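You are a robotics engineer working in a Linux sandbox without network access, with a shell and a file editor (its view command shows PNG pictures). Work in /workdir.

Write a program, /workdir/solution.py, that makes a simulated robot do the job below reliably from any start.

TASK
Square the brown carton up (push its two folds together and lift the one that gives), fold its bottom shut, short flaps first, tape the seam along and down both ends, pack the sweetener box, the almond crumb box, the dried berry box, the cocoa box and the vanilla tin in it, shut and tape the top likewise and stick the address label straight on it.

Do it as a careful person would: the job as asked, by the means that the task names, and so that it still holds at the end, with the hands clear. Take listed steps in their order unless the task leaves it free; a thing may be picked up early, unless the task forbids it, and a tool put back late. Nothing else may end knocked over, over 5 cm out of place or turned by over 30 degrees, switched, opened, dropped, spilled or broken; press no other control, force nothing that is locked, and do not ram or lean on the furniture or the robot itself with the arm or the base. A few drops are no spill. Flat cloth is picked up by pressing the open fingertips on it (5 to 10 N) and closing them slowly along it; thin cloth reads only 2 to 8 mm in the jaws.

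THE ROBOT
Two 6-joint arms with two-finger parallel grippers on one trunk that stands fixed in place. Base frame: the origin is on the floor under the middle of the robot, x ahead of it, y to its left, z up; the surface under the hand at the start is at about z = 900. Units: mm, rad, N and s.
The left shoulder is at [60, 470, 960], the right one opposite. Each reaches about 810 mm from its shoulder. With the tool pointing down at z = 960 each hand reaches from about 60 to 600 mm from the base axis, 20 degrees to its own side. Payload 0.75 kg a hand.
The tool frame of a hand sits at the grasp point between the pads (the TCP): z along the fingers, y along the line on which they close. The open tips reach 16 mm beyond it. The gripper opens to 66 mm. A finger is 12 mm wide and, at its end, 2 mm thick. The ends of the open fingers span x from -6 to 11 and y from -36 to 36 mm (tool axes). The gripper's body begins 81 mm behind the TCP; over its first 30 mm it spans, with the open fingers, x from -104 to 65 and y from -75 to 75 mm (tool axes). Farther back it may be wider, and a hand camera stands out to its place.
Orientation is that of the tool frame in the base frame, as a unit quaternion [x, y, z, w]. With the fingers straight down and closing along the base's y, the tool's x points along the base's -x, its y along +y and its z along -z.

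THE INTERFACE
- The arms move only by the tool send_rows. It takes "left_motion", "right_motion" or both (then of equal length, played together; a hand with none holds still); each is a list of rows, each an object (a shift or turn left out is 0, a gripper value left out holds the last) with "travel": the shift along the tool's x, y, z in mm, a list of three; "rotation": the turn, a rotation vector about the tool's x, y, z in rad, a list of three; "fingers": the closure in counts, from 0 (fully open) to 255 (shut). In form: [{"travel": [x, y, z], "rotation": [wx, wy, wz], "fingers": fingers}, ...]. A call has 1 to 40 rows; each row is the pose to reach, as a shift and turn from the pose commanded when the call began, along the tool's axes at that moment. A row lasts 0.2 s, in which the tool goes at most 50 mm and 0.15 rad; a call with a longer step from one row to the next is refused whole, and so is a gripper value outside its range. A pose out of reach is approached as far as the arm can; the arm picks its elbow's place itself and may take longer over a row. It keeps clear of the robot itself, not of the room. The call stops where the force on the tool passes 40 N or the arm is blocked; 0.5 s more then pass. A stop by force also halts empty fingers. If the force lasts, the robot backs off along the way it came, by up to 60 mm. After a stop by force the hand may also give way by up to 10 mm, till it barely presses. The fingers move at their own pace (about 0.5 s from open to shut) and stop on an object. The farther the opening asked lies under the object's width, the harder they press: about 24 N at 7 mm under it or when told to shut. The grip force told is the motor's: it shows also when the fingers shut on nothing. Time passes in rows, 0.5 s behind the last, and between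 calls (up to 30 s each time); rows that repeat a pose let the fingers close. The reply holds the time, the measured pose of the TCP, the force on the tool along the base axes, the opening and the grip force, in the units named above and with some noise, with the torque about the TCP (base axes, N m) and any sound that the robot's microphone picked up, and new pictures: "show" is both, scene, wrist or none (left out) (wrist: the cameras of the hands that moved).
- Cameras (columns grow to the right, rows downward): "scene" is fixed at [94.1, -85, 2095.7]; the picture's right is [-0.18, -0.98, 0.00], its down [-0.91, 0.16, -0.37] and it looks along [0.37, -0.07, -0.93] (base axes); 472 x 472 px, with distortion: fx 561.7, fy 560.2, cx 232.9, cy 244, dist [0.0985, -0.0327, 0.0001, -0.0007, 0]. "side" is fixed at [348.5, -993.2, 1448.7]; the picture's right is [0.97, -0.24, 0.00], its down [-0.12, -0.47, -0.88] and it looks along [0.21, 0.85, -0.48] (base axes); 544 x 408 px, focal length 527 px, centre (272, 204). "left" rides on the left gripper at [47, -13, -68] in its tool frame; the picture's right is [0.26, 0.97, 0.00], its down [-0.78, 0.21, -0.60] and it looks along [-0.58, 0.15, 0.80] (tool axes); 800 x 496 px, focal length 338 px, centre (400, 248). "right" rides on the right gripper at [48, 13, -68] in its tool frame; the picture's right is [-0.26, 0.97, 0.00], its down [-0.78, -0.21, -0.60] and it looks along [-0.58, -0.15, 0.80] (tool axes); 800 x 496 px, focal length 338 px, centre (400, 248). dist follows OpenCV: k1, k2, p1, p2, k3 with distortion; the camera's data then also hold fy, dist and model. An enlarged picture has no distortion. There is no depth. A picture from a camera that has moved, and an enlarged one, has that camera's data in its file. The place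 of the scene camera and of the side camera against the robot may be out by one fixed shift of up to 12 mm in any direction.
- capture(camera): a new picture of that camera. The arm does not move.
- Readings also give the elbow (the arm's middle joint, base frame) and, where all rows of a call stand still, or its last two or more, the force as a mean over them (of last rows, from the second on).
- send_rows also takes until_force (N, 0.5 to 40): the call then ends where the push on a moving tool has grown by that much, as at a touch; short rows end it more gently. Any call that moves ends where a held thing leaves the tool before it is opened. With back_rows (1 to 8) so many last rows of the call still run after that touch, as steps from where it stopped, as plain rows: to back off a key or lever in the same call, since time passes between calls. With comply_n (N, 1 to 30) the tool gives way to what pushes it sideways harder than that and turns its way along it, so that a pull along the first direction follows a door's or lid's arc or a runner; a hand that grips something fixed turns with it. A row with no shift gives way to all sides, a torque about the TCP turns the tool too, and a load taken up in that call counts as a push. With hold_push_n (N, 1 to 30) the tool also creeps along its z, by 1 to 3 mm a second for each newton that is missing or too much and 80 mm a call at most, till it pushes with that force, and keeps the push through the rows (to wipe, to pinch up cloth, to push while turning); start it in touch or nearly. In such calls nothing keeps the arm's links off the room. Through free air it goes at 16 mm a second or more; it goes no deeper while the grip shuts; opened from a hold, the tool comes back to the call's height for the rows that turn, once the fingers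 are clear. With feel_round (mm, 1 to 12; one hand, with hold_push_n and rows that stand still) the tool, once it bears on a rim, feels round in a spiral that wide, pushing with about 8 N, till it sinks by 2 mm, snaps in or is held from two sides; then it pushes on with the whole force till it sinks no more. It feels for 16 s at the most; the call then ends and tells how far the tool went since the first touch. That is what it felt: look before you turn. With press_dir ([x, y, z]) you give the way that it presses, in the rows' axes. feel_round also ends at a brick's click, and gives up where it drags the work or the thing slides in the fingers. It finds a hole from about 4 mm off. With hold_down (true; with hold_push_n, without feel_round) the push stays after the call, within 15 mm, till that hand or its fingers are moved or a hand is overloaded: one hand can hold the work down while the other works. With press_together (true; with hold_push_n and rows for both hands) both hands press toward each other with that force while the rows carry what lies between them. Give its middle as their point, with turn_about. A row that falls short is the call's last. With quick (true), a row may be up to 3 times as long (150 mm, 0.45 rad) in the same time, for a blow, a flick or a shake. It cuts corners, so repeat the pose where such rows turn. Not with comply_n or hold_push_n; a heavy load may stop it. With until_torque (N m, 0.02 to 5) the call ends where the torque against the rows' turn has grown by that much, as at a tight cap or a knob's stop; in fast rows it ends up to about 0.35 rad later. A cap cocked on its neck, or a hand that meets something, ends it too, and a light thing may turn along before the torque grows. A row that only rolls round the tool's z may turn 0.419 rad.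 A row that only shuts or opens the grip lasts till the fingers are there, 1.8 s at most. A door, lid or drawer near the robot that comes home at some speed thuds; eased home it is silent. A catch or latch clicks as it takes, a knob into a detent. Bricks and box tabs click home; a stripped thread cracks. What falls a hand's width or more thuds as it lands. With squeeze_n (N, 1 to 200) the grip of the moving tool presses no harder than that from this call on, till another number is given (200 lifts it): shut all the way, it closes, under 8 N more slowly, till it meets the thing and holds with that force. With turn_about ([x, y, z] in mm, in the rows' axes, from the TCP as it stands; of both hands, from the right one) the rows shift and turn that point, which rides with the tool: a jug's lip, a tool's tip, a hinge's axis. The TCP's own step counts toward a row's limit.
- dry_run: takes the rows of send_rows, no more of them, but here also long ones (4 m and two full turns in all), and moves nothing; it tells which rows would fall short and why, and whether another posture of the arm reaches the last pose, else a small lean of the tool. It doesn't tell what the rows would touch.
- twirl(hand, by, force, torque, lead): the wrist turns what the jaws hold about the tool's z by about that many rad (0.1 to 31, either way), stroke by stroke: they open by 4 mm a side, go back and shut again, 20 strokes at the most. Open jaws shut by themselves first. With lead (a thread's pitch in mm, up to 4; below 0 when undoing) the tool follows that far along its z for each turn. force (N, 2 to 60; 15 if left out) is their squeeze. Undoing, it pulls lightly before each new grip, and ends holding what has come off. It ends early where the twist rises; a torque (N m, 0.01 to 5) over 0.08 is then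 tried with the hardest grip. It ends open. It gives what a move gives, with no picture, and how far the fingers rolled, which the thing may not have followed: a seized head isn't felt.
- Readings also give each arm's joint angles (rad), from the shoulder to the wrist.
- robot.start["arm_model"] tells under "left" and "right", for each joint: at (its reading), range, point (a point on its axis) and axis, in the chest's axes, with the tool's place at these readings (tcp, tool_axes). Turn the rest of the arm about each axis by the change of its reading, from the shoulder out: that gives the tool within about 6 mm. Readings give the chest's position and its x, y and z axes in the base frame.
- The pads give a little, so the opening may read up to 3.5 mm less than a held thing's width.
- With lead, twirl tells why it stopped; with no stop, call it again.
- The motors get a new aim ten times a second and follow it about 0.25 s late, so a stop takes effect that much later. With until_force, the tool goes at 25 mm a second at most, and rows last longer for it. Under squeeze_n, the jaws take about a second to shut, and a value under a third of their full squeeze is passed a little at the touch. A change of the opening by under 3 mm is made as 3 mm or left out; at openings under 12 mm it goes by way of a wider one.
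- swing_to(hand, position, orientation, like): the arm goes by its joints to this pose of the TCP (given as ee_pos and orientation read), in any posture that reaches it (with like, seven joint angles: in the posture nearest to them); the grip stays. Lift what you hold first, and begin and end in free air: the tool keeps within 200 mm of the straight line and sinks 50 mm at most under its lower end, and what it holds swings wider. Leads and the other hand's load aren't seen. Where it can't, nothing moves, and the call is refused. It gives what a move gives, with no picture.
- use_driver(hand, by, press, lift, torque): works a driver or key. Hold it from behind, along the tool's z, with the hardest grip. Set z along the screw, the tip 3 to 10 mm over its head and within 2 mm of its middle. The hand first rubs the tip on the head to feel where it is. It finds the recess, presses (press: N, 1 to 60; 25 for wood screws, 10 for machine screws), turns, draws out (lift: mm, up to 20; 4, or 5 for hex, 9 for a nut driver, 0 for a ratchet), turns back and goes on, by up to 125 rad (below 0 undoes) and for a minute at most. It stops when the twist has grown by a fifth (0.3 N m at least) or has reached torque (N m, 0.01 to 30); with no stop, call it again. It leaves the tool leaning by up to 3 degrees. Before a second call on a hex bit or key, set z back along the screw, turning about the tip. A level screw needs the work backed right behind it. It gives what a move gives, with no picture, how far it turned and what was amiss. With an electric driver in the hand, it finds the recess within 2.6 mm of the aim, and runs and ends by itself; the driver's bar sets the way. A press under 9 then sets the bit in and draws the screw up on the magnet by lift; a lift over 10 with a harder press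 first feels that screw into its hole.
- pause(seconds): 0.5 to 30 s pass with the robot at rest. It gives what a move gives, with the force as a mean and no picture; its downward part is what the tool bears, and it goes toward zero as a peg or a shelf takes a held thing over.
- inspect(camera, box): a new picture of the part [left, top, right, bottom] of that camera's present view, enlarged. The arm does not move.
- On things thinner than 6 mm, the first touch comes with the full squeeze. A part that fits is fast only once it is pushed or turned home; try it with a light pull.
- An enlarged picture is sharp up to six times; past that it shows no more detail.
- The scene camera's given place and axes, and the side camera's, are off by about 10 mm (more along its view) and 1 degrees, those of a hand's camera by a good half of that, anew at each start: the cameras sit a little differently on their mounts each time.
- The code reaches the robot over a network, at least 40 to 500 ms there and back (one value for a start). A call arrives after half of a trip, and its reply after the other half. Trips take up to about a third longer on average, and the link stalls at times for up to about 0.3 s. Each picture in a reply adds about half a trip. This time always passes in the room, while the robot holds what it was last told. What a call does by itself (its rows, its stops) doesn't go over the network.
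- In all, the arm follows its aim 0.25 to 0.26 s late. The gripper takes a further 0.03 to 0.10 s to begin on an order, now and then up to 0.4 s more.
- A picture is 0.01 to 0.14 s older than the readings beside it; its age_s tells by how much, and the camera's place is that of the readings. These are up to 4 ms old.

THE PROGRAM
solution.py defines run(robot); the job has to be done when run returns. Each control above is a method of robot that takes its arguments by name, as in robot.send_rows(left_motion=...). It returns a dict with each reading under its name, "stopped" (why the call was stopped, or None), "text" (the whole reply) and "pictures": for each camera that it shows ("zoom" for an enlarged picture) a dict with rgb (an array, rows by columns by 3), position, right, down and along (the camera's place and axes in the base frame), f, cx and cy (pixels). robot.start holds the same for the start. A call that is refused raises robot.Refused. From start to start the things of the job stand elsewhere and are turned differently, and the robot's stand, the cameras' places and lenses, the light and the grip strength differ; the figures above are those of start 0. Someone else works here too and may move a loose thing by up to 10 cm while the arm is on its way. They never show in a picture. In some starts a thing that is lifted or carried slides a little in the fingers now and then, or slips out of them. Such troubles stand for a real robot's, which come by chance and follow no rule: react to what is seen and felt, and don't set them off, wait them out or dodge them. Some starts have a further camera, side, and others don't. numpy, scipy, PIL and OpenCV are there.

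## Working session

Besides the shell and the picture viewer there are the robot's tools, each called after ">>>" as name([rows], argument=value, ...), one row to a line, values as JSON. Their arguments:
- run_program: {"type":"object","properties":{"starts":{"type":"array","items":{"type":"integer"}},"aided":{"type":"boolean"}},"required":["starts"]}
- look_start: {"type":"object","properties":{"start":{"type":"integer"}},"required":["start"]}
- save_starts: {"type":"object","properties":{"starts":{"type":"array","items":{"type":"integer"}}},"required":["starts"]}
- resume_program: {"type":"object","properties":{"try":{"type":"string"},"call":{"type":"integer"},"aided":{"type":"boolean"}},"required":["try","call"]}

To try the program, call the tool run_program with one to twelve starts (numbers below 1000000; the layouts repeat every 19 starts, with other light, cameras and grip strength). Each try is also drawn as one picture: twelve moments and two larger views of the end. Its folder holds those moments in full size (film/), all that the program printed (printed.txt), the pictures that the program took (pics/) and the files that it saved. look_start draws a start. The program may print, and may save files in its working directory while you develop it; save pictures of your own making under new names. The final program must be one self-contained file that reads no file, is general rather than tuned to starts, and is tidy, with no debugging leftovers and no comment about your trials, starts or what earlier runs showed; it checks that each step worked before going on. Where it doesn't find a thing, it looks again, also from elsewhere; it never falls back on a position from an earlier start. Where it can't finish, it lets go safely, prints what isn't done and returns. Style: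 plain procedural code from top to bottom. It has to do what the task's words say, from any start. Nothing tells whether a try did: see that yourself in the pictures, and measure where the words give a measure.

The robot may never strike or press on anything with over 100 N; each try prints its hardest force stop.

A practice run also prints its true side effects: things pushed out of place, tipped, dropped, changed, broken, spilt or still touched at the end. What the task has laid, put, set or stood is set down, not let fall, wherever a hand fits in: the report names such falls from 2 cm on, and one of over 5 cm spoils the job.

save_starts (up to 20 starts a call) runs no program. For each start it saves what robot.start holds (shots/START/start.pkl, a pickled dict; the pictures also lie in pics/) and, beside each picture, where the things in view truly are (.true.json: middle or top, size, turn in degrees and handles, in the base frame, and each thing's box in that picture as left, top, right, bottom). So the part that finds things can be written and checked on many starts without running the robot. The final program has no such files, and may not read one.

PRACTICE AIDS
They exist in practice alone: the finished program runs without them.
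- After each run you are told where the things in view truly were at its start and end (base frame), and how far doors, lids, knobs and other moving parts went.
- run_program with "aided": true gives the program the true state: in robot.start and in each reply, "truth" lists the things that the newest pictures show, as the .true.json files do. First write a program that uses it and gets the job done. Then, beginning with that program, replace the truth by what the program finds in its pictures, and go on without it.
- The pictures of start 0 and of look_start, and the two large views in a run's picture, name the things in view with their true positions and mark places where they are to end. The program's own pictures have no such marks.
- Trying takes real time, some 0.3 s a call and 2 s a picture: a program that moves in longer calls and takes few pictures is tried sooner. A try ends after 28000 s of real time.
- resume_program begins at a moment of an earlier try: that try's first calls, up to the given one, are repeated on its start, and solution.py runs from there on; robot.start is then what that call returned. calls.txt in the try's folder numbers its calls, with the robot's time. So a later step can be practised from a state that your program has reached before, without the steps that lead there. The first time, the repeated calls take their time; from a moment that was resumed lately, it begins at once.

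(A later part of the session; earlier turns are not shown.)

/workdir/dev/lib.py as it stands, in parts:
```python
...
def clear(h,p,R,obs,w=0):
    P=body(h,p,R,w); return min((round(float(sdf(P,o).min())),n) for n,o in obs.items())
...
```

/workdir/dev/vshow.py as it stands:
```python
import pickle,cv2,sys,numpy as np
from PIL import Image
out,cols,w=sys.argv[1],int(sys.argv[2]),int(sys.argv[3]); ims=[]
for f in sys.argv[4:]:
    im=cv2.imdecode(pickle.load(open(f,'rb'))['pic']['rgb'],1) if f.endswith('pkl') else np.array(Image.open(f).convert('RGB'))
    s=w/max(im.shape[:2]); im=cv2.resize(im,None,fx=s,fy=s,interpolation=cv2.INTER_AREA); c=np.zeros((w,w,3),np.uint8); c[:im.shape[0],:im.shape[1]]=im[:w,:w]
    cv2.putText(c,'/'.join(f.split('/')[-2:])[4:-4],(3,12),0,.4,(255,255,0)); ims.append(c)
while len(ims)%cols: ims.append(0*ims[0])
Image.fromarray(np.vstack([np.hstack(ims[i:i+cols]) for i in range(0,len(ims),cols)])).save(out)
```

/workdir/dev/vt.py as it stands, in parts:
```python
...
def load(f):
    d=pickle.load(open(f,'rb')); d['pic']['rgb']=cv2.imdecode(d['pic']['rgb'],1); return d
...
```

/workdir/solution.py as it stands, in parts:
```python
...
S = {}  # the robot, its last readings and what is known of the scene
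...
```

```bash
cd /workdir; cat dev/tapestat.py; for s in 38 41 42 43 44 46 48 50 51; do echo == $s; grep -B3 -A0 'CKPT hoverbottom' runs/090_start$s/log.txt | grep -E '^ +[0-9]+ +C\[' | cut -c1-150; grep -E 'SEE.* carton' runs/090_start$s/log.txt | grep -E 'flaps \[ ?[0-9]+ +90' | head -4 | cut -c1-150; done
```

```text
import re,glob,sys,numpy as np
np.set_printoptions(linewidth=220,suppress=True)
def num(s): return [float(x) for x in re.findall(r'-?\d+\.?\d*',s)]
def passes(pat):
    for f in sorted(glob.glob(f'runs/{pat}*/log.txt')):
        cur=None; h=''
        for l in open(f):
            if 'SEE' in l and 'held gun' in l: cur={'run':f.split('/')[1][9:],'see':num(l.split('err')[1]) if 'err' in l else [],'steps':[]}; h=''
            elif cur is None: continue
            elif l.startswith('CKPT hover'): cur['end']=l.split()[1][5:]
            elif 'HEARD' in l: h+=''.join({'rip':'r','snap':'S'}.get(w.strip(),'?') for w in l.split(None,2)[2].split(','))
            elif ' lag ' in l and re.match(r' +\d+ \[',l):
                a=num(l.split(' lag ')[0]); b=num(l.split(' lag ')[1]); cur['steps'].append(dict(cmd=a[1:4],press=a[4:6],turn=a[6],felt=a[7:10],free=a[10:13],lag=b[:3],true=b[3:6],yaw=b[6] if len(b)>6 else 0,lean=b[7] if len(b)>7 else 0,moved=b[8:11],h=h)); h=''
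            elif l.strip().startswith('heard'): cur['sum']=l.strip(); yield cur; cur=None
if __name__=='__main__':
  for p in passes(sys.argv[1]):
    lid=171 if p['end']=='bottom' else 101; w=sys.argv[2]
    sel={'R':lambda s:s['cmd'][0]<-100,'L':lambda s:s['cmd'][0]>115 and s['cmd'][2]<-20,'T':lambda s:s['cmd'][0]>-100 and s['cmd'][2]>-20}[w]
    print(p['run'],p['end'][0],'n%s'%np.round(p['see'][6:8]).astype(int) if w=='R' else '',' '.join('%d/%d/%d%s'%((s['true'][2]-lid) if w!='T' else s['true'][1],s['true'][0],s['yaw'],s['h']) for s in p['steps'] if sel(s) and s['true'] and (any(s['press']) or w=='R')).replace('-0','0')[:230])
== 38
    277  C[ 379 -221 1021] y-51 t90 Bb=89 Bw=93 Fb=90 Lb=91 Lw=87 Rb=90
    379  C[ 376 -222 1021] y-51 t90 Bb=90 Bw=93 Fb=90 Lb=91 Lw=87 Rb=90
   SEE 344 carton 0.96 [ 460 -184] 47 err [ 1 -1] -0.0 flaps [90 90 90 90] shear -1 true [90. 91. 90. 90.]
   SEE 346 carton 0.96 [ 461 -183] 47 err [ 2 -1] -0.0 flaps [90 90 90 90] shear -2 true [90. 91. 90. 90.]
   SEE 354 carton 0.95 [ 437 -179] 38 err [ 1 -2] -0.6 flaps [90 90 90 90] shear -1 true [90. 91. 90. 90.]
   SEE 445 carton 0.97 [ 452 -181] 45 err [ 2 -1] 0.4 flaps [90 90 90 90] shear -2 true [90. 91. 90. 90.]
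== 41
    263  C[ 379 -221 1021] y-50 t85 Bb=90 Bw=92 Fb=89 Lb=90 Lw=88 Rb=90
    362  C[ 378 -220 1021] y-52 t85 Bb=91 Bw=91 Fb=90 Lb=94 Lw=89 Rb=97
   SEE 329 carton 0.87 [ 462 -178] 49 err [-2 -2] -0.2 flaps [90 90 90 90] shear -1 true [91. 96. 90. 99.]
   SEE 331 carton 0.87 [ 463 -178] 49 err [-2 -2] -0.2 flaps [90 90 90 90] shear -1 true [91. 96. 90. 99.]
   SEE 340 carton 0.93 [ 435 -178] 38 err [-2 -1] -0.3 flaps [90 90 90 90] shear -1 true [91. 94. 90. 97.]
   SEE 409 carton 0.9 [ 457 -178] 46 err [-1 -2] 0.3 flaps [90 90 90 90] shear -2 true [91. 95. 90. 97.]
== 42
    226  C[ 358 -221 1023] y-50 t90 Bb=89 Bw=93 Fb=90 Lb=90 Lw=87 Rb=90
   SEE 277 carton 0.96 [ 429 -181] 43 err [ 2 -3] 0.5 flaps [90 90 90 90] shear -2 true [90. 90. 90. 90.]
   SEE 280 carton 0.97 [ 429 -181] 43 err [ 2 -3] 0.5 flaps [90 90 90 90] shear -2 true [90. 90. 90. 90.]
   SEE 288 carton 0.97 [ 446 -192] 21 err [ 2 -2] 0.3 flaps [90 90 90 90] shear -2 true [90. 90. 90. 90.]
   SEE 815 carton 0.97 [ 440 -179] 39 err [ 1 -3] 0.1 flaps [90 90 90 90] shear 0 true [90. 90. 90. 90.]
== 43
    219  C[ 305 -266 1022] y-54 t90 Bb=90 Bw=93 Fb=90 Lb=91 Lw=87 Rb=90
   SEE 285 carton 0.95 [ 370 -226] 36 err [2 1] -0.5 flaps [90 90 90 90] shear -1 true [90. 91. 90. 90.]
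   SEE 288 carton 0.95 [ 370 -226] 35 err [2 1] -0.7 flaps [90 90 90 90] shear -1 true [90. 91. 90. 90.]
   SEE 296 carton 0.96 [ 394 -242] 21 err [1 1] 0.1 flaps [90 90 90 90] shear -3 true [90. 91. 90. 90.]
== 44
    229  C[ 321 -221 1021] y-50 t90 Bb=90 Bw=91 Fb=90 Lb=90 Lw=89 Rb=90
    321  C[ 332 -228 1021] y-46 t90 Bb=90 Bw=91 Fb=90 Lb=90 Lt=2 Lw=89 Rb=90
   SEE 295 carton 0.94 [ 388 -177] 44 err [ 2 -1] 0.1 flaps [90 90 90 90] shear 0 true [90. 90. 90. 90.]
   SEE 297 carton 0.94 [ 389 -178] 44 err [ 2 -2] 0.1 flaps [90 90 90 90] shear 0 true [90. 90. 90. 90.]
   SEE 390 carton 0.94 [ 402 -182] 48 err [ 3 -1] 0.2 flaps [90 90 90 90] shear -2 true [90. 90. 90. 90.]
   SEE 393 carton 0.94 [ 402 -182] 48 err [ 3 -1] 0.2 flaps [90 90 90 90] shear -0 true [90. 90. 90. 90.]
== 46
    238  C[ 314 -287 1021] y-54 t90 Bb=90 Bw=89 Fb=91 Lb=94 Lw=91 Rb=96
    338  C[ 325 -289 1021] y-54 t90 Bb=91 Bw=90 Fb=91 Lb=96 Lw=90 Rb=96
   SEE 304 carton 0.97 [ 401 -252] 44 err [ 1 -3] 0.4 flaps [90 90 90 90] shear 0 true [91. 97. 91. 96.]
   SEE 306 carton 0.97 [ 400 -252] 44 err [ 1 -2] 0.4 flaps [90 90 90 90] shear 0 true [91. 97. 91. 96.]
   SEE 314 carton 0.97 [ 387 -247] 36 err [ 2 -2] 0.2 flaps [90 90 90 90] shear 0 true [91. 96. 91. 96.]
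   SEE 404 carton 0.97 [ 408 -253] 44 err [ 2 -3] 0.7 flaps [90 90 90 90] shear 0 true [91. 96. 90. 96.]
== 48
    216  C[ 328 -216 1021] y-49 t90 Bb=88 Bw=91 Fb=90 Lb=93 Lw=89 Rb=92
    293  C[ 334 -218 1021] y-47 t90 Bb=90 Bw=91 Fb=90 Lb=92 Lw=89 Rb=93
   SEE 270 carton 0.97 [ 389 -166] 43 err [2 2] -0.2 flaps [90 90 90 90] shear 0 true [91. 93. 90. 94.]
   SEE 272 carton 0.97 [ 389 -166] 43 err [2 2] 0.1 flaps [90 90 90 90] shear 0 true [91. 93. 90. 94.]
== 50
    235  C[ 334 -221 1021] y-45 t90 Bb=90 Bw=88 Fb=90 Lb=90 Lw=92 Rb=90
   SEE 285 carton 0.95 [ 384 -166] 46 err [0 4] 0.4 flaps [90 90 90 90] shear 2 true [90. 90. 90. 90.]
   SEE 288 carton 0.94 [ 384 -166] 46 err [0 4] 0.1 flaps [90 90 90 90] shear 1 true [90. 90. 90. 90.]
   SEE 297 carton 0.92 [ 398 -184] 18 err [-2  1] -0.3 flaps [90 90 90 90] shear 0 true [90. 90. 90. 90.]
== 51
    231  C[ 316 -268 1021] y-54 t90 Bb=89 Bw=92 Fb=90 Lb=90 Lw=88 Rb=90
    337  C[ 321 -270 1021] y-55 t90 Bb=90 Bw=92 Fb=90 Lb=90 Lw=88 Rb=90
   SEE 301 carton 0.97 [ 400 -229] 44 err [ 5 -3] 0.2 flaps [90 90 90 90] shear -2 true [90. 90. 90. 91.]
   SEE 303 carton 0.97 [ 400 -229] 44 err [ 5 -2] 0.2 flaps [90 90 90 90] shear -2 true [90. 90. 90. 91.]
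   SEE 313 carton 0.95 [ 386 -225] 35 err [5 2] -0.2 flaps [90 90 90 90] shear 0 true [90. 90. 90. 90.]
   SEE 389 carton 0.97 [ 393 -229] 38 err [5 0] 0.2 flaps [90 90 90 90] shear -2 true [90. 90. 90. 90.]
```

```bash
cd /workdir; ls runs | tail -15; awk '/CKPT gunbottom/{c++} c==2' runs/090_start44/log.txt | head -40 | cut -c1-190
```

```text
089_start48
089_start50
089_start51
090_start38
090_start39
090_start40
090_start41
090_start42
090_start43
090_start44
090_start45
090_start46
090_start48
090_start50
090_start51
CKPT gunbottom 312 t 703.1 cpu 49 00:36:32
    seam l in carton [  8.2  70.4 177.7] lag [ 5.9  0.3 -0.5] F [-4 -8 26]
    321  C[ 332 -228 1021] y-46 t90 Bb=90 Bw=91 Fb=90 Lb=90 Lt=2 Lw=89 Rb=90
CKPT hoverbottom 321 t 722.3 cpu 49 00:37:18
   322 [-134, 127, 44, [0, 0], 0, [0, 0, 0], [0, 0, 0]] lag [ 4. -0. -3.] true [  24. -137.  138.] yaw -10 lean 45 moved [-2.  2.] -0 w 21.8
   323 [-120, 127, 44, [5, 0], 0, [0, 0, 0], [4, 0, -3]] lag [ 3.  1. -3.] true [  15. -121.  150.] yaw -7 lean 49 moved [-3.  8.] -0 w 21.8
   324 [-120, 131, 44, [5, 0], 0, [0, 1, 0], [4, 0, -3]] lag [ 2.  1. -6.] true [  15. -121.  149.] yaw -7 lean 48 moved [-3.  8.] -0 w 21.8
   325 [-120, 144, 44, [5, 0], 0, [0, 2, 0], [4, 0, -3]] lag [ 2.  3. -6.] true [  21. -122.  159.] yaw -8 lean 47 moved [-3. 10.] -0 w 22.1
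   326 [-120, 154, 44, [5, 0], 0, [0, 4, 0], [4, 0, -3]] lag [ 1.  2. -9.] true [  25. -120.  165.] yaw -9 lean 48 moved [-4. 10.] -0 w 22.1
   327 [-120, 163, 44, [4, 0], 0, [0, 6, 0], [4, 0, -3]] lag [ 2.  2. -6.] true [  29. -121.  177.] yaw -10 lean 47 moved [-4. 12.] -0 w 22.1
   328 [-120, 170, 44, [4, 0], 0, [0, 6, 0], [4, 0, -3]] lag [ 1.  2. -7.] true [  31. -120.  183.] yaw -11 lean 47 moved [-4. 12.] -0 w 22.1
   329 [-120, 177, 44, [4, 0], 0, [0, 6, 0], [4, 0, -3]] lag [ 2. 15. -0.] true [ 32. -96. 198.] yaw -10 lean 49 moved [-2.  2.] -0 w 22.1
   330 [-78, 197, 32, [0, 0], 0, [0, 6, -7], [4, 0, -3]] lag [-0.  2. -7.] true [  9. -65. 192.] yaw -5 lean 34 moved [-2.  2.] -0 w 21.8
  HEARD 331 rip
   331 [-76, 183, 30, [0, -4], 0, [0, 6, -7], [0, 2, -7]] lag [-0.  1. -3.] true [ 15. -69. 185.] yaw -5 lean 30 moved [-2.  2.] -0 w 21.8
  HEARD 332 rip, rip
   332 [-50, 183, 18, [0, -5], 0, [0, 6, -3], [0, 2, -7]] lag [-2. -1. -9.] true [  1. -40. 185.] yaw 1 lean 20 moved [-2.  2.] -0 w 22.1
  HEARD 333 rip
   333 [-22, 183, 6, [0, -6], 0, [0, 6, -5], [0, 2, -7]] lag [-13.  -1.  -6.] true [-14.  -8. 186.] yaw 2 lean 9 moved [-2.  2.] -0 w 22.1
  HEARD 334 rip
   334 [6, 183, 0, [0, -6], 0, [0, 6, -4], [0, 2, -7]] lag [-10.  -2.  -7.] true [-12.  24. 185.] yaw 2 lean 4 moved [-2.  2.] -0 w 22.1
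    335 let go C[ 332 -228 1021] y-46 t90 Bb=90 Bw=91 Fb=90 Lb=90 Lw=89 Rb=90
    far flap l in carton [ 55.6  59.8 179.3] lag [-4.7  1.5 -0.2] F [ 0 11 17]
    340  C[ 332 -228 1021] y-46 t90 Bb=90 Bw=91 Fb=90 Lb=90 Lw=89 Rb=90
  HEARD 341 rip
   341 [34, 183, -6, [0, -6], 0, [0, 6, -4], [0, 2, -7]] lag [-13.   0.  -6.] true [-14.  55. 184.] yaw 2 lean -1 moved [-2.  2.] -0 w 22.1
  HEARD 342 rip
   342 [62, 183, -10, [0, -6], 0, [0, 6, -3], [0, 2, -7]] lag [-9. -1. -7.] true [-10.  85. 184.] yaw 1 lean -5 moved [-2.  2.] -0 w 22.1
  HEARD 343 rip
   343 [88, 183, -14, [0, -6], 0, [0, 6, -2], [0, 2, -7]] lag [ -7.   5. -12.] true [ -4. 119. 177.] yaw 2 lean -8 moved [-2.  2.] -0 w 22.1
   344 [90, 183, -14, [0, -6], 0, [0, 6, -7], [0, 2, -7]] lag [ -9.   6. -11.] true [ -9. 122. 173.] yaw 2 lean -8 moved [-2.  2.] -0 w 22.1
   345 [99, 183, -14, [0, -6], 0, [0, 6, -7], [0, 2, -7]] lag [ -8.   4. -12.] true [ -6. 129. 172.] yaw 2 lean -8 moved [-2.  2.] -0 w 22.1
   346 [108, 183, -14, [0, -6], 0, [0, 6, -7], [0, 2, -7]] lag [-10.   4. -12.] true [ -8. 136. 172.] yaw 2 lean -8 moved [-2.  2.] -0 w 22.1
   347 [117, 183, -14, [0, -6], 0, [0, 6, -7], [0, 2, -7]] lag [ -8.   6. -17.] true [ -2. 147. 167.] yaw 3 lean -8 moved [-2.  2.] -0 w 22.1
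   348 [126, 183, -14, [0, -6], 0, [0, 6, -7], [0, 2, -7]] lag [-10.   5. -15.] true [ -3. 156. 169.] yaw 2 lean -8 moved [-2.  2.] -0 w 22.1
   349 [135, 183, -14, [0, -6], 0, [0, 6, -7], [0, 2, -7]] lag [-12.   5. -14.] true [ -2. 163. 170.] yaw 3 lean -8 moved [-2.  2.] -0 w 22.1
   350 [144, 183, -14, [0, -6], 0, [0, 6, -7], [0, 2, -7]] lag [-10.   5. -14.] true [  2. 174. 169.] yaw 3 lean -8 moved [-2.  2.] -0 w 22.1
   351 [153, 183, -14, [0, -6], 0, [0, 6, -7], [0, 2, -7]] lag [-10.   4. -14.] true [  5. 183. 169.] yaw 3 lean -8 moved [-2.  2.] -0 w 22.1
CKPT edge 351 t 769.5 cpu 49 00:39:25
   352 [132, 175, -35, [0, 0], 0, [0, 34, -7], [0, 2, -7]] lag [ -6.   3. -10.] true [ 26. 184. 161.] yaw 3 lean -29 moved [-2.  2.] -0 w 22.1
```

```bash
cd /workdir; cat > dev/play1.py <<'EOF'
import pickle,glob,numpy as np
G={}; exec(open('solution.py').read(),G); S=G['S']; np.set_printoptions(precision=1,suppress=True,linewidth=200)
for d in sorted(glob.glob('runs/090_*')):
  for n in ('gunbottom','hoverbottom','guntop','hovertop'):
    try: st=pickle.load(open(f'{d}/ck_{n}.pkl','rb'))
    except Exception: continue
    S.clear(); S.update(st); t=S['now'].get('red tape gun')
    if not t: continue
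    c,h=np.array(t['centre']),np.array(t['handles'][0]); p,R=S['right']['goal'][:2]; C=S['carton'][1]
    Gm=R@G['GRIP'].T; o=p-Gm@G['HANDLE']
    hh=o+Gm@np.array([-93.5,-18.5,0])
    grip_true=h+(c-h)*(93.5-38)/93.5; grip_mod=hh+(o-hh)*(93.5-38)/93.5
    print(d[-2:],n.ljust(12),'grip err',(grip_true-grip_mod)@C,'dir err across %.1f'%np.degrees((G['unit'](c-h)-G['unit'](o-hh))@C[:,0]),'tilt',t['tilt'],'q',S['right']['q'].round(2)*57.3)
EOF
python3 dev/play1.py
```

```text
38 gunbottom    grip err [ 2.2 -0.5 17.5] dir err across 13.0 tilt 105 q [-13.8  39.   32.1  61.3  89.4 -17.8]
38 hoverbottom  grip err [ 7.6 -0.8 -0.4] dir err across 11.0 tilt 94 q [-11.5  40.7  32.1  59.   96.3 -12.6]
38 guntop       grip err [ 3.3  0.5 17. ] dir err across 2.4 tilt 93 q [-13.2  43.5  34.4  59.6  92.3 -24.6]
38 hovertop     grip err [5.  2.4 7.3] dir err across 2.2 tilt 89 q [-12.   38.4  49.3  60.7  90.  -26.9]
41 gunbottom    grip err [-1.1  2.  13.1] dir err across 6.5 tilt 99 q [-13.2  37.8  32.1  60.7  90.5 -16.6]
41 hoverbottom  grip err [1.9 1.3 1.9] dir err across 5.1 tilt 91 q [-11.5  39.5  32.1  58.4  96.3 -13.8]
41 guntop       grip err [-0.4  2.1 14.8] dir err across 7.9 tilt 97 q [-12.   39.5  41.3  59.6  90.  -25.8]
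41 hovertop     grip err [ 2.9  2.8 -0.9] dir err across 6.4 tilt 89 q [-10.3  42.4  39.5  56.7  95.7 -22.3]
42 gunbottom    grip err [-1.9  4.5 21.9] dir err across 3.2 tilt 97 q [-13.2  38.4  32.1  61.3  91.1 -18.3]
42 hoverbottom  grip err [4.1 3.9 2.5] dir err across 0.5 tilt 91 q [-11.5  39.   36.1  60.7  95.1 -18.9]
42 guntop       grip err [ 1.5  3.5 19.2] dir err across 3.8 tilt 94 q [-12.6  43.5  35.5  59.6  91.1 -24.6]
42 hovertop     grip err [4.4 3.6 9. ] dir err across 2.6 tilt 92 q [-10.9  38.4  48.7  59.   89.4 -30.9]
43 gunbottom    grip err [2.5 5.4 9.6] dir err across 11.9 tilt 98 q [-22.3  22.9  56.7  60.7  96.8 -28.6]
43 hoverbottom  grip err [4.1 4.5 3.5] dir err across 11.3 tilt 90 q [-18.9  26.4  51.6  53.9 104.9 -26.9]
44 gunbottom    grip err [ 0.1  5.3 20.7] dir err across 12.1 tilt 100 q [-12.   38.4  32.1  62.5  94.5 -19.5]
44 hoverbottom  grip err [6.1 3.9 2.2] dir err across 10.4 tilt 90 q [ -9.2  39.   32.1  55.6 100.8 -17.2]
44 guntop       grip err [ 3.   8.8 14. ] dir err across 8.0 tilt 94 q [-12.6  30.4  57.9  60.2  88.2 -33.2]
44 hovertop     grip err [1.  9.3 0.7] dir err across 7.0 tilt 89 q [-10.3  30.4  59.   53.3  91.7 -36.7]
46 gunbottom    grip err [ 0.6  1.6 11.2] dir err across 4.7 tilt 95 q [-22.3  32.7  41.3  61.3 100.3 -23.5]
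46 hoverbottom  grip err [ 2.   3.4 10.4] dir err across 3.5 tilt 90 q [-21.2  28.1  52.7  59.6  99.7 -25.2]
48 gunbottom    grip err [-4.2  3.1 13.2] dir err across 9.1 tilt 98 q [-10.9  37.2  32.1  61.3  96.3 -17.8]
48 hoverbottom  grip err [0.4 4.7 0.2] dir err across 7.2 tilt 95 q [ -8.6  40.7  32.1  62.5 100.8 -19.5]
50 gunbottom    grip err [ 6.3 -4.  -0.3] dir err across 1.4 tilt 94 q [-10.3  36.7  33.8  61.9  95.7 -20.1]
50 hoverbottom  grip err [ 7.7 -0.7  4.5] dir err across 1.7 tilt 90 q [ -8.6  33.8  40.7  61.3  98.  -20.1]
51 gunbottom    grip err [-4.   6.4 12.4] dir err across 9.2 tilt 97 q [-21.2  25.8  51.6  60.7  96.3 -25.8]
51 hoverbottom  grip err [-2.5  2.5 -2.2] dir err across 7.3 tilt 89 q [-18.3  27.5  51.   54.4 100.3 -25.8]
```

```bash
cd /workdir; grep -h -E 'SHORT|REACH' runs/0[6-9]*/log.txt | cut -c1-330 | tail -12; grep -B6 -A3 -E 'SHORT' runs/090_start50/log.txt | cut -c1-220
```

```text
  REACH left [ 252.2   76.5 1140.5] [-41.3 -70.7 -57.4] 479 from [ 0.7  0.   1.5  0.9  1.5 -3. ] to [ 0.7  0.   1.5  0.9  1.4 -3. ]
  REACH left [ 566.3 -239.4 1175.5] [-79.9  -0.4 -60.2] 1040 from [-0.6 -0.7  1.8  0.   1.8 -0.1] to None
  REACH right [ 486.  -327.9 1075. ] [-50.2  67.9 -53.6] 582 from [-0.   0.7  0.7  1.   2.2 -1.9] to [-0.   0.7  0.8  1.   2.2 -1.9]
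  REACH right [ 505.4 -296.6 1023. ] [-55.9  62.5 -54.5] 596 from [ 0.1  0.9  0.6  1.   2.2 -1.8] to [ 0.1  0.9  0.6  0.9  2.2 -1.9]
  REACH right [171.1  82.3 958.2] [ 98.7 -16.2  -1.9] 596 from [ 1.7  1.2  0.6 -1.5  1.9  0.2] to [ 1.7  1.2  0.6 -1.5  1.9  0.2]
  REACH right [ 435.9 -520.9 1125. ] [ 69.2  -5.6 -71.9] 394 from [-0.1  0.3  0.6  0.8  1.3 -0.5] to [-0.2 -0.4  1.9  0.1  0.9  3. ]
  SHORT 681 ["left hand out of reach, approached as far as the arm can: row 2 (row 2: the arm can't take that pose from this posture; short by 4.0 mm and 0.07 rad)"]
   SEE 673 carton 0.94 [ 382 -173] 45 err [-3  3] -0.9 flaps [-33  86 -34  81] shear 0 true [-32.  79. -33.  79.]
CKPT topshort 673 t 1318.1 cpu 121 01:00:21
   SEE 674 carton 0.94 [ 383 -174] 45 err [-3  2] -0.9 flaps [-32  85 -34  82] shear 0 true [-32.  79. -33.  79.]
    wedge r in carton [-32.4   1.4  70.5] lag [ 0.3 -2.   2. ] F [1 0 4]
     l in carton [ 99.5  72.9 137.4] lag [ 2.5 -0.6 -0.9] F [3 8 2]
    680  C[ 439 -122  951] y-44 t90 Bb=90 Bt=-33 Bw=89 Fb=90 Ft=-34 Lt=104 Rb=90 Rt=110
  SHORT 681 ["left hand out of reach, approached as far as the arm can: row 2 (row 2: the arm can't take that pose from this posture; short by 4.0 mm and 0.07 rad)"]
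FAILED fold the top shut a pose was out of reach ['fold_top', 'trap_short_flaps', 'move', 'play']
Stopped: a pose was out of reach. Not done: fold the top shut, tape the top, stick the label on
```

```bash
cd /workdir; for s in 38 44; do echo == $s; awk '/CKPT fold_the_top/{c=1} c' runs/090_start$s/log.txt | grep -v -E '^ +[0-9]+ \[' | head -42 | cut -c1-170; done; echo; grep -E 'vanilla' runs/090_start38/log.txt | tail -9 | cut -c1-160
```

```text
== 38
CKPT fold_the_top_shut 890 t 1847.5 cpu 165 01:28:09
   SEE 891 carton 0.94 [ 438 -178] 39 err [1 0] -0.2 flaps [53 63 50 89] shear 0 true [52. 87. 50. 87.]
   SEE 892 tape gun 0.86 [ 528 -566] -3 err [1 2] -0.6
   ahead [ 3.8 -7.9  0. ] 0.7 0.61
901 gun r [ 489. -583.  915.] lag [-0.  -0.3 -0.1] rot 0.5 F [ 5 -3  0] w 21.9
     red tape gun [528.0, -563.0, 929.0] -3.0 0
  STOP 902 stopped in row 5 (right hand): the held thing left the tool; the commanded pose is now the measured one
903 lifted r [ 491. -586. 1080.] lag [ 1.4 -4.2 24. ] rot 3.1 F [ 0  0 -4] w 0.0
     red tape gun [523.0, -570.0, 929.0] 1.0 0
   SEE 906 tape gun 0.84 [ 523 -568] 1 err [0 2] 0.1
   ahead [ 3.5 -7.7  0. ] 0.7 0.63
914 gun r [ 485. -588.  914.] lag [-0.1 -0.3 -0.6] rot 0.7 F [0 2 0] w 21.8
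     red tape gun [523.0, -566.0, 929.0] 0.0 0
915 lifted r [ 486. -587. 1066.] lag [0.  0.  2.5] rot 0.5 F [ 1  0 -9] w 21.7
     red tape gun [520.0, -566.0, 1078.0] 2.0 3
   SEE 919 held gun 0.91 [ 632 -411] 124 err [  4.  -8. -16.] rot [-4. -0. -1.] [-1.6  2.7  4.7 -0.2 -4.2]
CKPT guntop 919 t 1908.0 cpu 171 01:31:04
    seam l in carton [  2.1  74.7 107.5] lag [ 1.2  3.  -0.4] F [-1  0 30]
    925  C[ 494 -132  950] y-51 t90 Bt=90 Bw=90 Fb=90 Ft=89 Lb=90 Lt=90 Lw=90
CKPT hovertop 925 t 1923.6 cpu 171 01:31:50
  HEARD 927 rip
  HEARD 929 rip
  HEARD 930 rip
  HEARD 933 rip
  HEARD 934 rip, rip
  HEARD 935 rip
  HEARD 936 rip
    937 let go C[ 494 -132  950] y-51 t90 Bt=90 Bw=90 Ft=90 Lb=90 Lt=90 Lw=90 Rt=90
    far flap l in carton [ 55.1  60.5 107.4] lag [-3.8  0.9 -0.2] F [ 0  0 24]
    943  C[ 494 -132  950] y-51 t90 Bt=90 Fb=90 Ft=90 Lb=90 Lt=90 Lw=90 Rt=90
  HEARD 944 rip
  HEARD 945 rip
  HEARD 946 rip
CKPT edge 948 t 1962.0 cpu 171 01:34:21
  HEARD 952 snap, rip
  HEARD 953 snap, rip
  HEARD 954 rip
  HEARD 956 rip
  HEARD 957 snap, rip
CKPT cut 957 t 1976.3 cpu 171 01:35:26
  HEARD 958 rip
   heard 17 {-1: 3, 1: 5} True
== 44
CKPT fold_the_top_shut 881 t 1831.0 cpu 164 01:22:12
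   SEE 882 carton 0.95 [ 385 -168] 40 err [1 0] 0.4 flaps [54 83 49 81] shear 0 true [52. 87. 51. 87.]
   SEE 883 tape gun 0.88 [ 499 -469] -24 err [3 4] 0.5
   ahead [-8.3 -6.1  0. ] 0.39 0.68
895 gun r [ 457. -470.  916.] lag [0.1 0.1 0.8] rot 0.4 F [5 1 0] w 22.1
     red tape gun [496.0, -470.0, 929.0] -26.0 0
  STOP 896 stopped in row 5 (right hand): the held thing left the tool; the commanded pose is now the measured one
897 lifted r [ 459. -468. 1078.] lag [ 2.7  4.1 17.4] rot 2.3 F [ 1  0 -5] w 0.0
     red tape gun [490.0, -477.0, 929.0] -26.0 0
   SEE 901 tape gun 0.89 [ 494 -474] -26 err [2 4] 0.5
   ahead [-8.  -5.6  0. ] 0.39 0.67
910 gun r [ 451. -475.  915.] lag [-0.4 -0.6 -0.2] rot 0.7 F [-1  0  2] w 22.1
     red tape gun [491.0, -476.0, 929.0] -27.0 0
  STOP 911 stopped in row 5 (right hand): the held thing left the tool; the commanded pose is now the measured one
912 lifted r [ 453. -475. 1074.] lag [ 0.9 -0.4 14.1] rot 1.8 F [ 0  0 -5] w 0.0
     red tape gun [481.0, -480.0, 929.0] -30.0 0
   SEE 916 tape gun 0.89 [ 486 -477] -29 err [3 5] 0.6
   ahead [-2.7 -6.4  0. ] 0.39 0.64
926 gun r [ 444. -475.  913.] lag [ 0.2 -0.9 -1.9] rot 0.1 F [1 0 1] w 22.4
     red tape gun [483.0, -478.0, 929.0] -31.0 0
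927 lifted r [ 443. -476. 1066.] lag [-0.2 -1.9  2.1] rot 0.6 F [  1   0 -10] w 21.8
     red tape gun [481.0, -480.0, 1076.0] -33.0 10
   SEE 930 held gun 0.9 [ 584 -383] 119 err [ 2. -3. -5.] rot [ 0. -1.  1.] [ 1.8  8.  -4.3  4.6 -7.2]
CKPT guntop 930 t 1926.0 cpu 170 01:26:09
    seam l in carton [  7.8  71.8 105.6] lag [ 7.1 -0.2 -0.8] F [ 0 -3 31]
    937  C[ 440 -121  950] y-50 t90 Bt=90 Bw=90 Fb=90 Ft=90 Lb=90 Lt=90 Lw=90
CKPT hovertop 937 t 1942.6 cpu 170 01:26:58
  HEARD 939 rip
  HEARD 941 rip
  HEARD 943 rip
  HEARD 947 rip
  HEARD 948 rip
  HEARD 949 rip, rip
  HEARD 950 rip
    951 let go C[ 440 -121  950] y-50 t90 Bt=90 Bw=90 Fb=90 Ft=90 Lb=90 Lt=90 Lw=90
    far flap l in carton [ 58.   59.5 106.9] lag [-0.8 -0.9 -0.5] F [ 0 -2 23]
    955  C[ 440 -121  950] y-50 t90 Bt=90 Fb=90 Ft=90 Lb=90 Lt=90 Lw=90 Rt=90
  HEARD 956 rip
  HEARD 957 rip
  HEARD 958 rip
  HEARD 960 rip
CKPT edge 962 t 1984.6 cpu 171 01:29:53

     vanilla tin [451.0, 29.0, 934.0] -90.0 0
    lifted vanilla tin [452.0, 30.0, 1096.0] -88.0 12
    relayed vanilla tin [410.0, -3.0, 934.0] -77.0 0
   SEE 772 vanilla tin 0.91 [412  -1] 0 err [3 1] -0.0
782 pick vanilla tin r [412.  -2. 941.] lag [ 0.  -0.3  0. ] rot 0.4 F [ 9 12  0] w 41.2
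     vanilla tin [412.0, -4.0, 934.0] -77.0 0
    lifted vanilla tin [465.0, -110.0, 920.0] 159.0 180
   SEE 792 vanilla tin 0.6 [ 512 -303] 0 err [-163 -113] -0.0 BAD
CKPT pack_the_vanilla_tin 792 t 1582.3 cpu 129 01:15:14
```

```bash
cd /workdir; for d in runs/090_*; do echo == $d; grep -A2 -E 'STOP' $d/log.txt | grep -v '^--' | cut -c1-130 | sed 's/; the commanded pose.*//' ; done | head -90; grep -n -E '78[0-9]|79[0-2]' runs/090_start38/calls.txt | cut -c1-200 | head -14
```

```text
== runs/090_start38
  STOP 158 stopped in row 8 (right hand): the held thing left the tool
160 squeezed r [ 492. -265. 1041.] lag [ 1.3 -0.7 11.7] rot 1.6 F [-3 -1 -1] w 20.1
    160  C[ 356 -248 1022] y-52 t90 Bb=-7 Bw=90 Fb=-2 Lb=90 Lw=90 Rb=149 Rw=90
  STOP 187 stopped in row 8 (right hand): the held thing left the tool
189 squeezed r [ 372. -103. 1036.] lag [0.2 4.  6.5] rot 1.2 F [1 4 7] w 21.7
    189  C[ 356 -240 1021] y-50 t90 Bb=-7 Bw=93 Lb=149 Lw=87 Rb=89
  STOP 214 stopped in row 8 (right hand): the held thing left the tool
216 squeezed r [ 354.  -91. 1036.] lag [1.  2.7 6.7] rot 1.0 F [-1 -1  4] w 21.1
    216  C[ 355 -228 1022] y-44 t90 Bb=-7 Bw=93 Lb=150 Lw=87 Rb=88
  STOP 609 stopped in row 8 (right hand): the held thing left the tool
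    lifted almond crumb box [433.0, -111.0, 918.0] -106.0 0
   SEE 614 carton 0.94 [ 444 -293] 36 err [ 0 -1] 0.6 flaps [-31   1 -36   1] shear 2 true [-30.   1. -34.  -0.]
  STOP 783 stopped in row 6 (right hand): the held thing left the tool
    lifted vanilla tin [465.0, -110.0, 920.0] 159.0 180
   SEE 788 carton 0.94 [ 453 -283] 36 err [ 1 -1] -0.5 flaps [-30  -1 -36   1] shear 2 true [-30.   1. -34.  -0.]
  STOP 902 stopped in row 5 (right hand): the held thing left the tool
903 lifted r [ 491. -586. 1080.] lag [ 1.4 -4.2 24. ] rot 3.1 F [ 0  0 -4] w 0.0
     red tape gun [523.0, -570.0, 929.0] 1.0 0
== runs/090_start39
  STOP 144 stopped in row 8 (right hand): the held thing left the tool
146 squeezed r [ 461. -292. 1035.] lag [ 2.7 -3.4  5.7] rot 1.3 F [3 0 2] w 20.3
    146  C[ 320 -275 1021] y-50 t90 Bb=-6 Bw=91 Fb=-2 Lb=76 Lw=89 Rb=150 Rw=89
== runs/090_start40
  STOP 151 stopped in row 8 (right hand): the held thing left the tool
153 squeezed r [ 459. -298. 1039.] lag [-0.2 -3.2 10.3] rot 1.3 F [-4 -3 -2] w 19.7
    153  C[ 318 -293 1022] y-47 t90 Bb=-8 Bw=89 Lb=82 Lw=91 Rb=148 Rw=91
  STOP 167 stopped in row 8 (right hand): the held thing left the tool
169 squeezed r [ 328. -155. 1038.] lag [-1.   4.5  9.2] rot 1.7 F [-1  1  6] w 19.4
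    169  C[ 323 -290 1021] y-45 t90 Bb=-8 Bw=93 Lb=149 Lw=87 Rb=89
== runs/090_start41
  STOP 180 stopped in row 8 (right hand): the held thing left the tool
182 squeezed r [ 511. -248. 1038.] lag [ 1.2 -0.3  8.9] rot 0.5 F [8 2 2] w 21.8
    182  C[ 374 -236 1023] y-50 t90 Bb=-10 Bw=90 Lb=79 Lw=90 Rb=149 Rw=90
  STOP 196 stopped in row 8 (right hand): the held thing left the tool
198 squeezed r [ 387.  -97. 1038.] lag [-2.   6.1  8.4] rot 1.9 F [0 4 7] w 19.8
    198  C[ 374 -233 1021] y-49 t90 Bb=-10 Bw=92 Lb=148 Lw=88 Rb=87
== runs/090_start42
  STOP 160 stopped in row 8 (right hand): the held thing left the tool
162 squeezed r [ 493. -262. 1040.] lag [ 0.9  0.9 11.2] rot 1.5 F [ 0 -1  1] w 19.6
    162  C[ 356 -239 1021] y-53 t90 Bb=-7 Bw=90 Lb=96 Lw=90 Rb=147 Rw=90
  STOP 176 stopped in row 8 (right hand): the held thing left the tool
178 squeezed r [ 377. -105. 1039.] lag [-0.2  3.9 10. ] rot 1.7 F [0 2 7] w 19.8
    178  C[ 361 -238 1021] y-51 t90 Bb=-7 Bw=92 Lb=148 Lw=88 Rb=84
== runs/090_start43
  STOP 156 stopped in row 8 (right hand): the held thing left the tool
158 squeezed r [ 457. -301. 1037.] lag [ 2.7 -3.7  7.5] rot 1.5 F [ 3 -2  2] w 19.6
    158  C[ 319 -275 1021] y-54 t90 Bb=-7 Bw=92 Lb=87 Lw=88 Rb=150 Rw=88
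  STOP 172 stopped in row 8 (right hand): the held thing left the tool
174 squeezed r [ 340. -140. 1036.] lag [-0.7  2.7  7.2] rot 1.2 F [-2  0  4] w 19.9
    174  C[ 317 -273 1021] y-55 t90 Bb=-7 Bw=93 Lb=150 Lw=87 Rb=91
  STOP 396 stopped in row 5 (right hand): the held thing left the tool
    lifted sweetener box [419.0, -166.0, 918.0] -152.0 0
   SEE 401 carton 0.95 [ 376 -364] 22 err [-1  0] 0.3 flaps [-33  -2 -32   0] shear 2 true [-33.  -1. -31.  -1.]
== runs/090_start44
  STOP 163 stopped in row 8 (right hand): the held thing left the tool
165 squeezed r [ 463. -234. 1037.] lag [ 1.3 -0.7  8.3] rot 1.3 F [-2 -1  0] w 20.4
    165  C[ 319 -219 1021] y-50 t90 Bb=-7 Bw=93 Fb=-2 Lb=89 Lw=87 Rb=147 Rw=87
  STOP 716 stopped in row 6 (left hand): the held thing left the tool
    lifted vanilla tin [376.0, 176.0, 934.0] -95.0 0
   SEE 721 carton 0.92 [ 406 -221] 34 err [2 0] -0.1 flaps [-23   1 -35   0] shear 1 true [-24.   1. -33.  -0.]
  STOP 896 stopped in row 5 (right hand): the held thing left the tool
897 lifted r [ 459. -468. 1078.] lag [ 2.7  4.1 17.4] rot 2.3 F [ 1  0 -5] w 0.0
     red tape gun [490.0, -477.0, 929.0] -26.0 0
  STOP 911 stopped in row 5 (right hand): the held thing left the tool
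912 lifted r [ 453. -475. 1074.] lag [ 0.9 -0.4 14.1] rot 1.8 F [ 0  0 -5] w 0.0
     red tape gun [481.0, -480.0, 929.0] -30.0 0
== runs/090_start45
  STOP 184 stopped in row 8 (right hand): the held thing left the tool
186 squeezed r [ 458. -302. 1038.] lag [ 0.6 -3.6  8.6] rot 1.4 F [-2 -2  0] w 22.2
    186  C[ 322 -292 1022] y-49 t90 Bb=-7 Bw=89 Fb=-2 Lb=93 Lw=91 Rb=147 Rw=91
== runs/090_start46
  STOP 186 stopped in row 8 (right hand): the held thing left the tool
188 squeezed r [ 330. -169. 1037.] lag [0.8 0.9 7.7] rot 1.0 F [-4 -2 -3] w 20.5
    188  C[ 316 -300 1022] y-51 t90 Bb=-5 Bw=92 Lb=150 Lw=88 Rb=89
== runs/090_start48
  STOP 147 stopped in row 8 (right hand): the held thing left the tool
149 squeezed r [ 467. -226. 1037.] lag [ 1.  -0.6  7.7] rot 1.3 F [ 1 -1  1] w 21.3
    149  C[ 327 -221 1021] y-45 t90 Bb=-6 Bw=93 Lb=86 Lw=87 Rb=147 Rw=87
  STOP 163 stopped in row 8 (right hand): the held thing left the tool
165 squeezed r [ 333.  -89. 1038.] lag [1.9 2.3 9. ] rot 1.6 F [0 2 7] w 19.4
    165  C[ 330 -224 1021] y-46 t90 Bb=-6 Bw=93 Lb=148 Lw=87 Rb=84
== runs/090_start50
== runs/090_start51
  STOP 161 stopped in row 8 (right hand): the held thing left the tool
163 squeezed r [ 460. -301. 1037.] lag [ 2.1 -2.7  7.7] rot 1.4 F [1 0 0] w 19.5
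    163  C[ 318 -278 1021] y-54 t90 Bb=-7 Bw=92 Fb=-2 Lb=86 Lw=88 Rb=150 Rw=88
343:343 781.7 s send_rows
344:344 781.8 s inspect
345:345 784.1 s inspect
346:346 784.3 s inspect
347:347 791.5 s send_rows
780:780 1567.9 s send_rows
781:781 1568.7 s send_rows
782:782 1570.2 s send_rows
783:783 1571.9 s send_rows
784:784 1574.7 s send_rows
785:785 1576.1 s send_rows
786:786 1577.1 s send_rows
787:787 1582.3 s send_rows
788:788 1582.4 s inspect
```

```bash
cd /workdir; ls runs/090_start38/v_07[89]*; python3 dev/vshow.py pics/m.png 3 1500 runs/090_start38/v_0772* runs/090_start38/v_0789* runs/090_start38/v_0792*; awk '/STOP 783/{c=1} c' runs/090_start38/log.txt | head -12 | cut -c1-150
```

```text
runs/090_start38/v_0788_see_carton.pkl
runs/090_start38/v_0789_see_board.pkl
runs/090_start38/v_0790_see_item.pkl
runs/090_start38/v_0791_see_item.pkl
runs/090_start38/v_0792_see_item.pkl
runs/090_start38/v_0793_see_board.pkl
runs/090_start38/v_0794_see_carton.pkl
  STOP 783 stopped in row 6 (right hand): the held thing left the tool; the commanded pose is now the measured one
    lifted vanilla tin [465.0, -110.0, 920.0] 159.0 180
   SEE 788 carton 0.94 [ 453 -283] 36 err [ 1 -1] -0.5 flaps [-30  -1 -36   1] shear 2 true [-30.   1. -34.  -0.]
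   SEE 789 board 0.85 [523 118] 0 
   SEE 789 label 0.97 [575 203] -0 err [4 2] -0.2
   SEE 792 vanilla tin 0.6 [ 512 -303] 0 err [-163 -113] -0.0 BAD
CKPT pack_the_vanilla_tin 792 t 1582.3 cpu 129 01:15:14
   SEE 793 board 0.85 [523 117] 0 
   SEE 793 label 0.97 [574 203] 0 err [3 2] 0.0
   SEE 794 carton 0.94 [ 454 -284] 36 err [ 1 -1] -0.7 flaps [-30  -1 -36   1] shear 3 true [-30.   1. -34.  -0.]
803 bent r [ 413. -111. 1038.] lag [-1.3 -0.3  9. ] rot 1.0 F [1 2 2] w 2.5
    803  C[ 490 -133  956] y-53 t91 Bb=90 Bt=-34 Bw=93 Fb=90 Ft=-30 Lb=90 Lt=46 Lw=87
```

View /workdir/pics/m.png

```text
read_image /workdir/pics/m.png failed: ret.returncode=1, ret.stderr=b'convert: the picture is 4500x1500 pixels; each side may be at most 4096\n'
```

```bash
cd /workdir; python3 dev/vshow.py pics/m.png 3 500 runs/090_start38/v_0788* runs/090_start38/v_0790* runs/090_start38/v_0772*
```

```text
(no output)
```

View /workdir/pics/m.png

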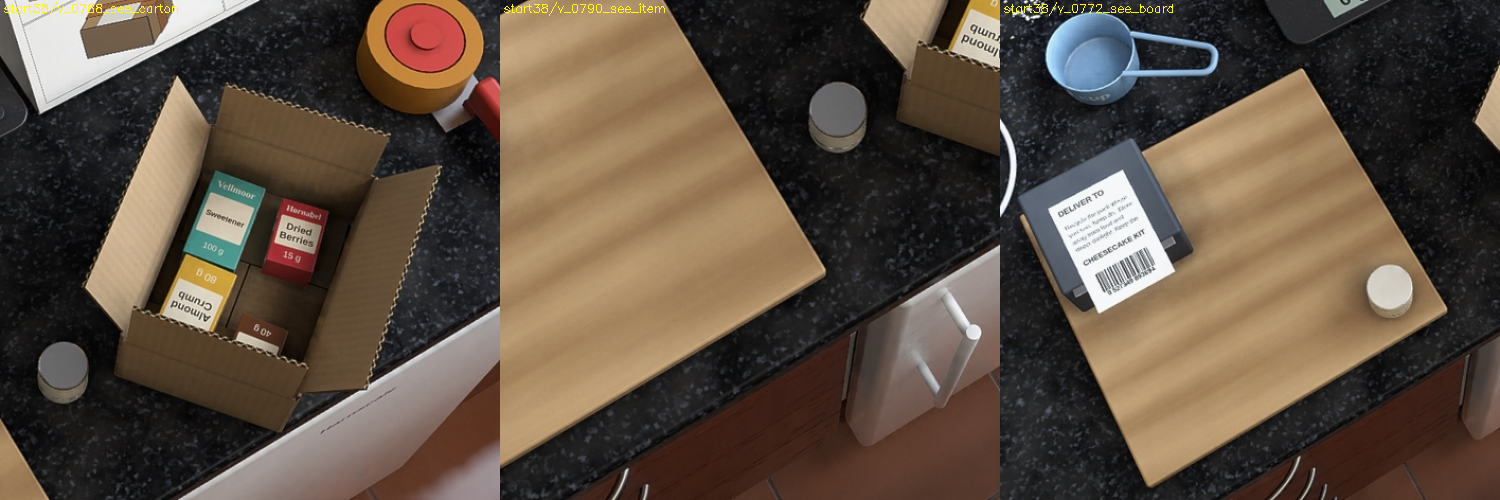

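```bash
cd /workdir; for s in 44 38 48 42; do echo == $s; grep -E 'tape gun' runs/090_start$s/log.txt | grep -v 'held gun' | cut -c1-90 | awk '{printf "%s |", $0} NR%3==0{print ""}' | sed 's/  */ /g; s/red tape gun//g; s/\.0//g'; echo; done
```

```text
== 44
 SEE 3 tape gun 0.92 [ 487 -411] 2 err [20 12] 1.9 BAD | SEE 47 tape gun 0.89 [ 471 -421] 0 err [4 2] 0.4 | SEE 65 tape gun 0.87 [ 471 -421] 0 err [4 2] 0.4 |
 SEE 208 tape gun 0.9 [ 486 -467] -20 err [4 5] 0.2 |  [483, -468, 929] -22 0 |  [480, -469, 1074] -23 11 |
  [484, -465, 937] -23 4 | left  [481, -465, 929] -23 0 | SEE 298 tape gun 0.9 [ 486 -463] -23 err [3 4] 0 |
  [483, -465, 929] -25 0 |  [481, -465, 1074] -26 11 |  [495, -467, 937] -26 4 |
 left  [495, -472, 929] -25 0 | SEE 883 tape gun 0.88 [ 499 -469] -24 err [3 4] 0.5 |  [496, -470, 929] -26 0 |
  [490, -477, 929] -26 0 | SEE 901 tape gun 0.89 [ 494 -474] -26 err [2 4] 0.5 |  [491, -476, 929] -27 0 |
  [481, -480, 929] -30 0 | SEE 916 tape gun 0.89 [ 486 -477] -29 err [3 5] 0.6 |  [483, -478, 929] -31 0 |
  [481, -480, 1076] -33 10 |  [493, -480, 939] -32 4 | left  [483, -491, 929] -27 0 |

== 38
 SEE 3 tape gun 0.83 [ 521 -562] -5 err [ 2 14] -0.6 BAD | SEE 43 tape gun 0.83 [ 519 -575] -4 err [1 1] -0.1 | SEE 62 tape gun 0.82 [ 519 -574] -4 err [1 2] 0.4 |
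 SEE 251 tape gun 0.83 [ 519 -575] -5 err [0 1] -0.6 |  [519, -571, 929] -5 0 |  [516, -573, 1072] -3 3 |
  [518, -570, 930] -3 1 | left  [518, -570, 929] -3 0 | SEE 355 tape gun 0.84 [ 519 -569] -3 err [1 1] 0.1 |
  [519, -568, 930] -3 1 |  [515, -567, 1068] -2 12 |  [528, -567, 931] -2 1 |
 left  [527, -568, 929] -2 0 | SEE 892 tape gun 0.86 [ 528 -566] -3 err [1 2] -0.6 |  [528, -563, 929] -3 0 |
  [523, -570, 929] 1 0 | SEE 906 tape gun 0.84 [ 523 -568] 1 err [0 2] 0.1 |  [523, -566, 929] 0 0 |
  [520, -566, 1078] 2 3 |  [544, -566, 937] 2 5 | left  [541, -570, 929] 2 0 |

== 48
 SEE 3 tape gun 0.88 [ 481 -559] 0 err [ 18 -41] -0.5 BAD | SEE 44 tape gun 0.83 [ 462 -514] -0 err [0 4] -1 | SEE 61 tape gun 0.83 [ 462 -511] -0 err [0 7] -1.2 |
 SEE 193 tape gun 0.83 [ 461 -511] -0 err [-1 7] -1.2 |  [464, -511, 929] -2 0 |  [460, -512, 1071] -2 8 |
  [475, -512, 931] -3 3 | left  [475, -512, 929] -3 0 | SEE 273 tape gun 0.85 [ 475 -505] -5 err [0 7] -1.6 |
  [477, -506, 929] -6 1 |  [479, -509, 1076] -6 8 |
== 42
 SEE 3 tape gun 0.88 [ 546 -596] -2 err [ 25 -18] 0 BAD | SEE 44 tape gun 0.87 [ 524 -577] -2 err [3 0] 0.2 | SEE 64 tape gun 0.87 [ 525 -577] -2 err [4 0] 0.2 |
 SEE 206 tape gun 0.88 [ 524 -577] -2 err [3 0] 0.2 |  [522, -570, 929] -2 0 |  [519, -572, 1076] -1 1 |
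  [522, -570, 931] -1 1 | left  [521, -570, 929] -1 0 | SEE 749 tape gun 0.88 [ 525 -570] -1 err [4 0] -0.4 |
  [522, -564, 929] -2 0 |  [517, -565, 1074] 0 4 |  [521, -563, 933] -1 2 |
 left  [519, -565, 929] -1 0 |
```

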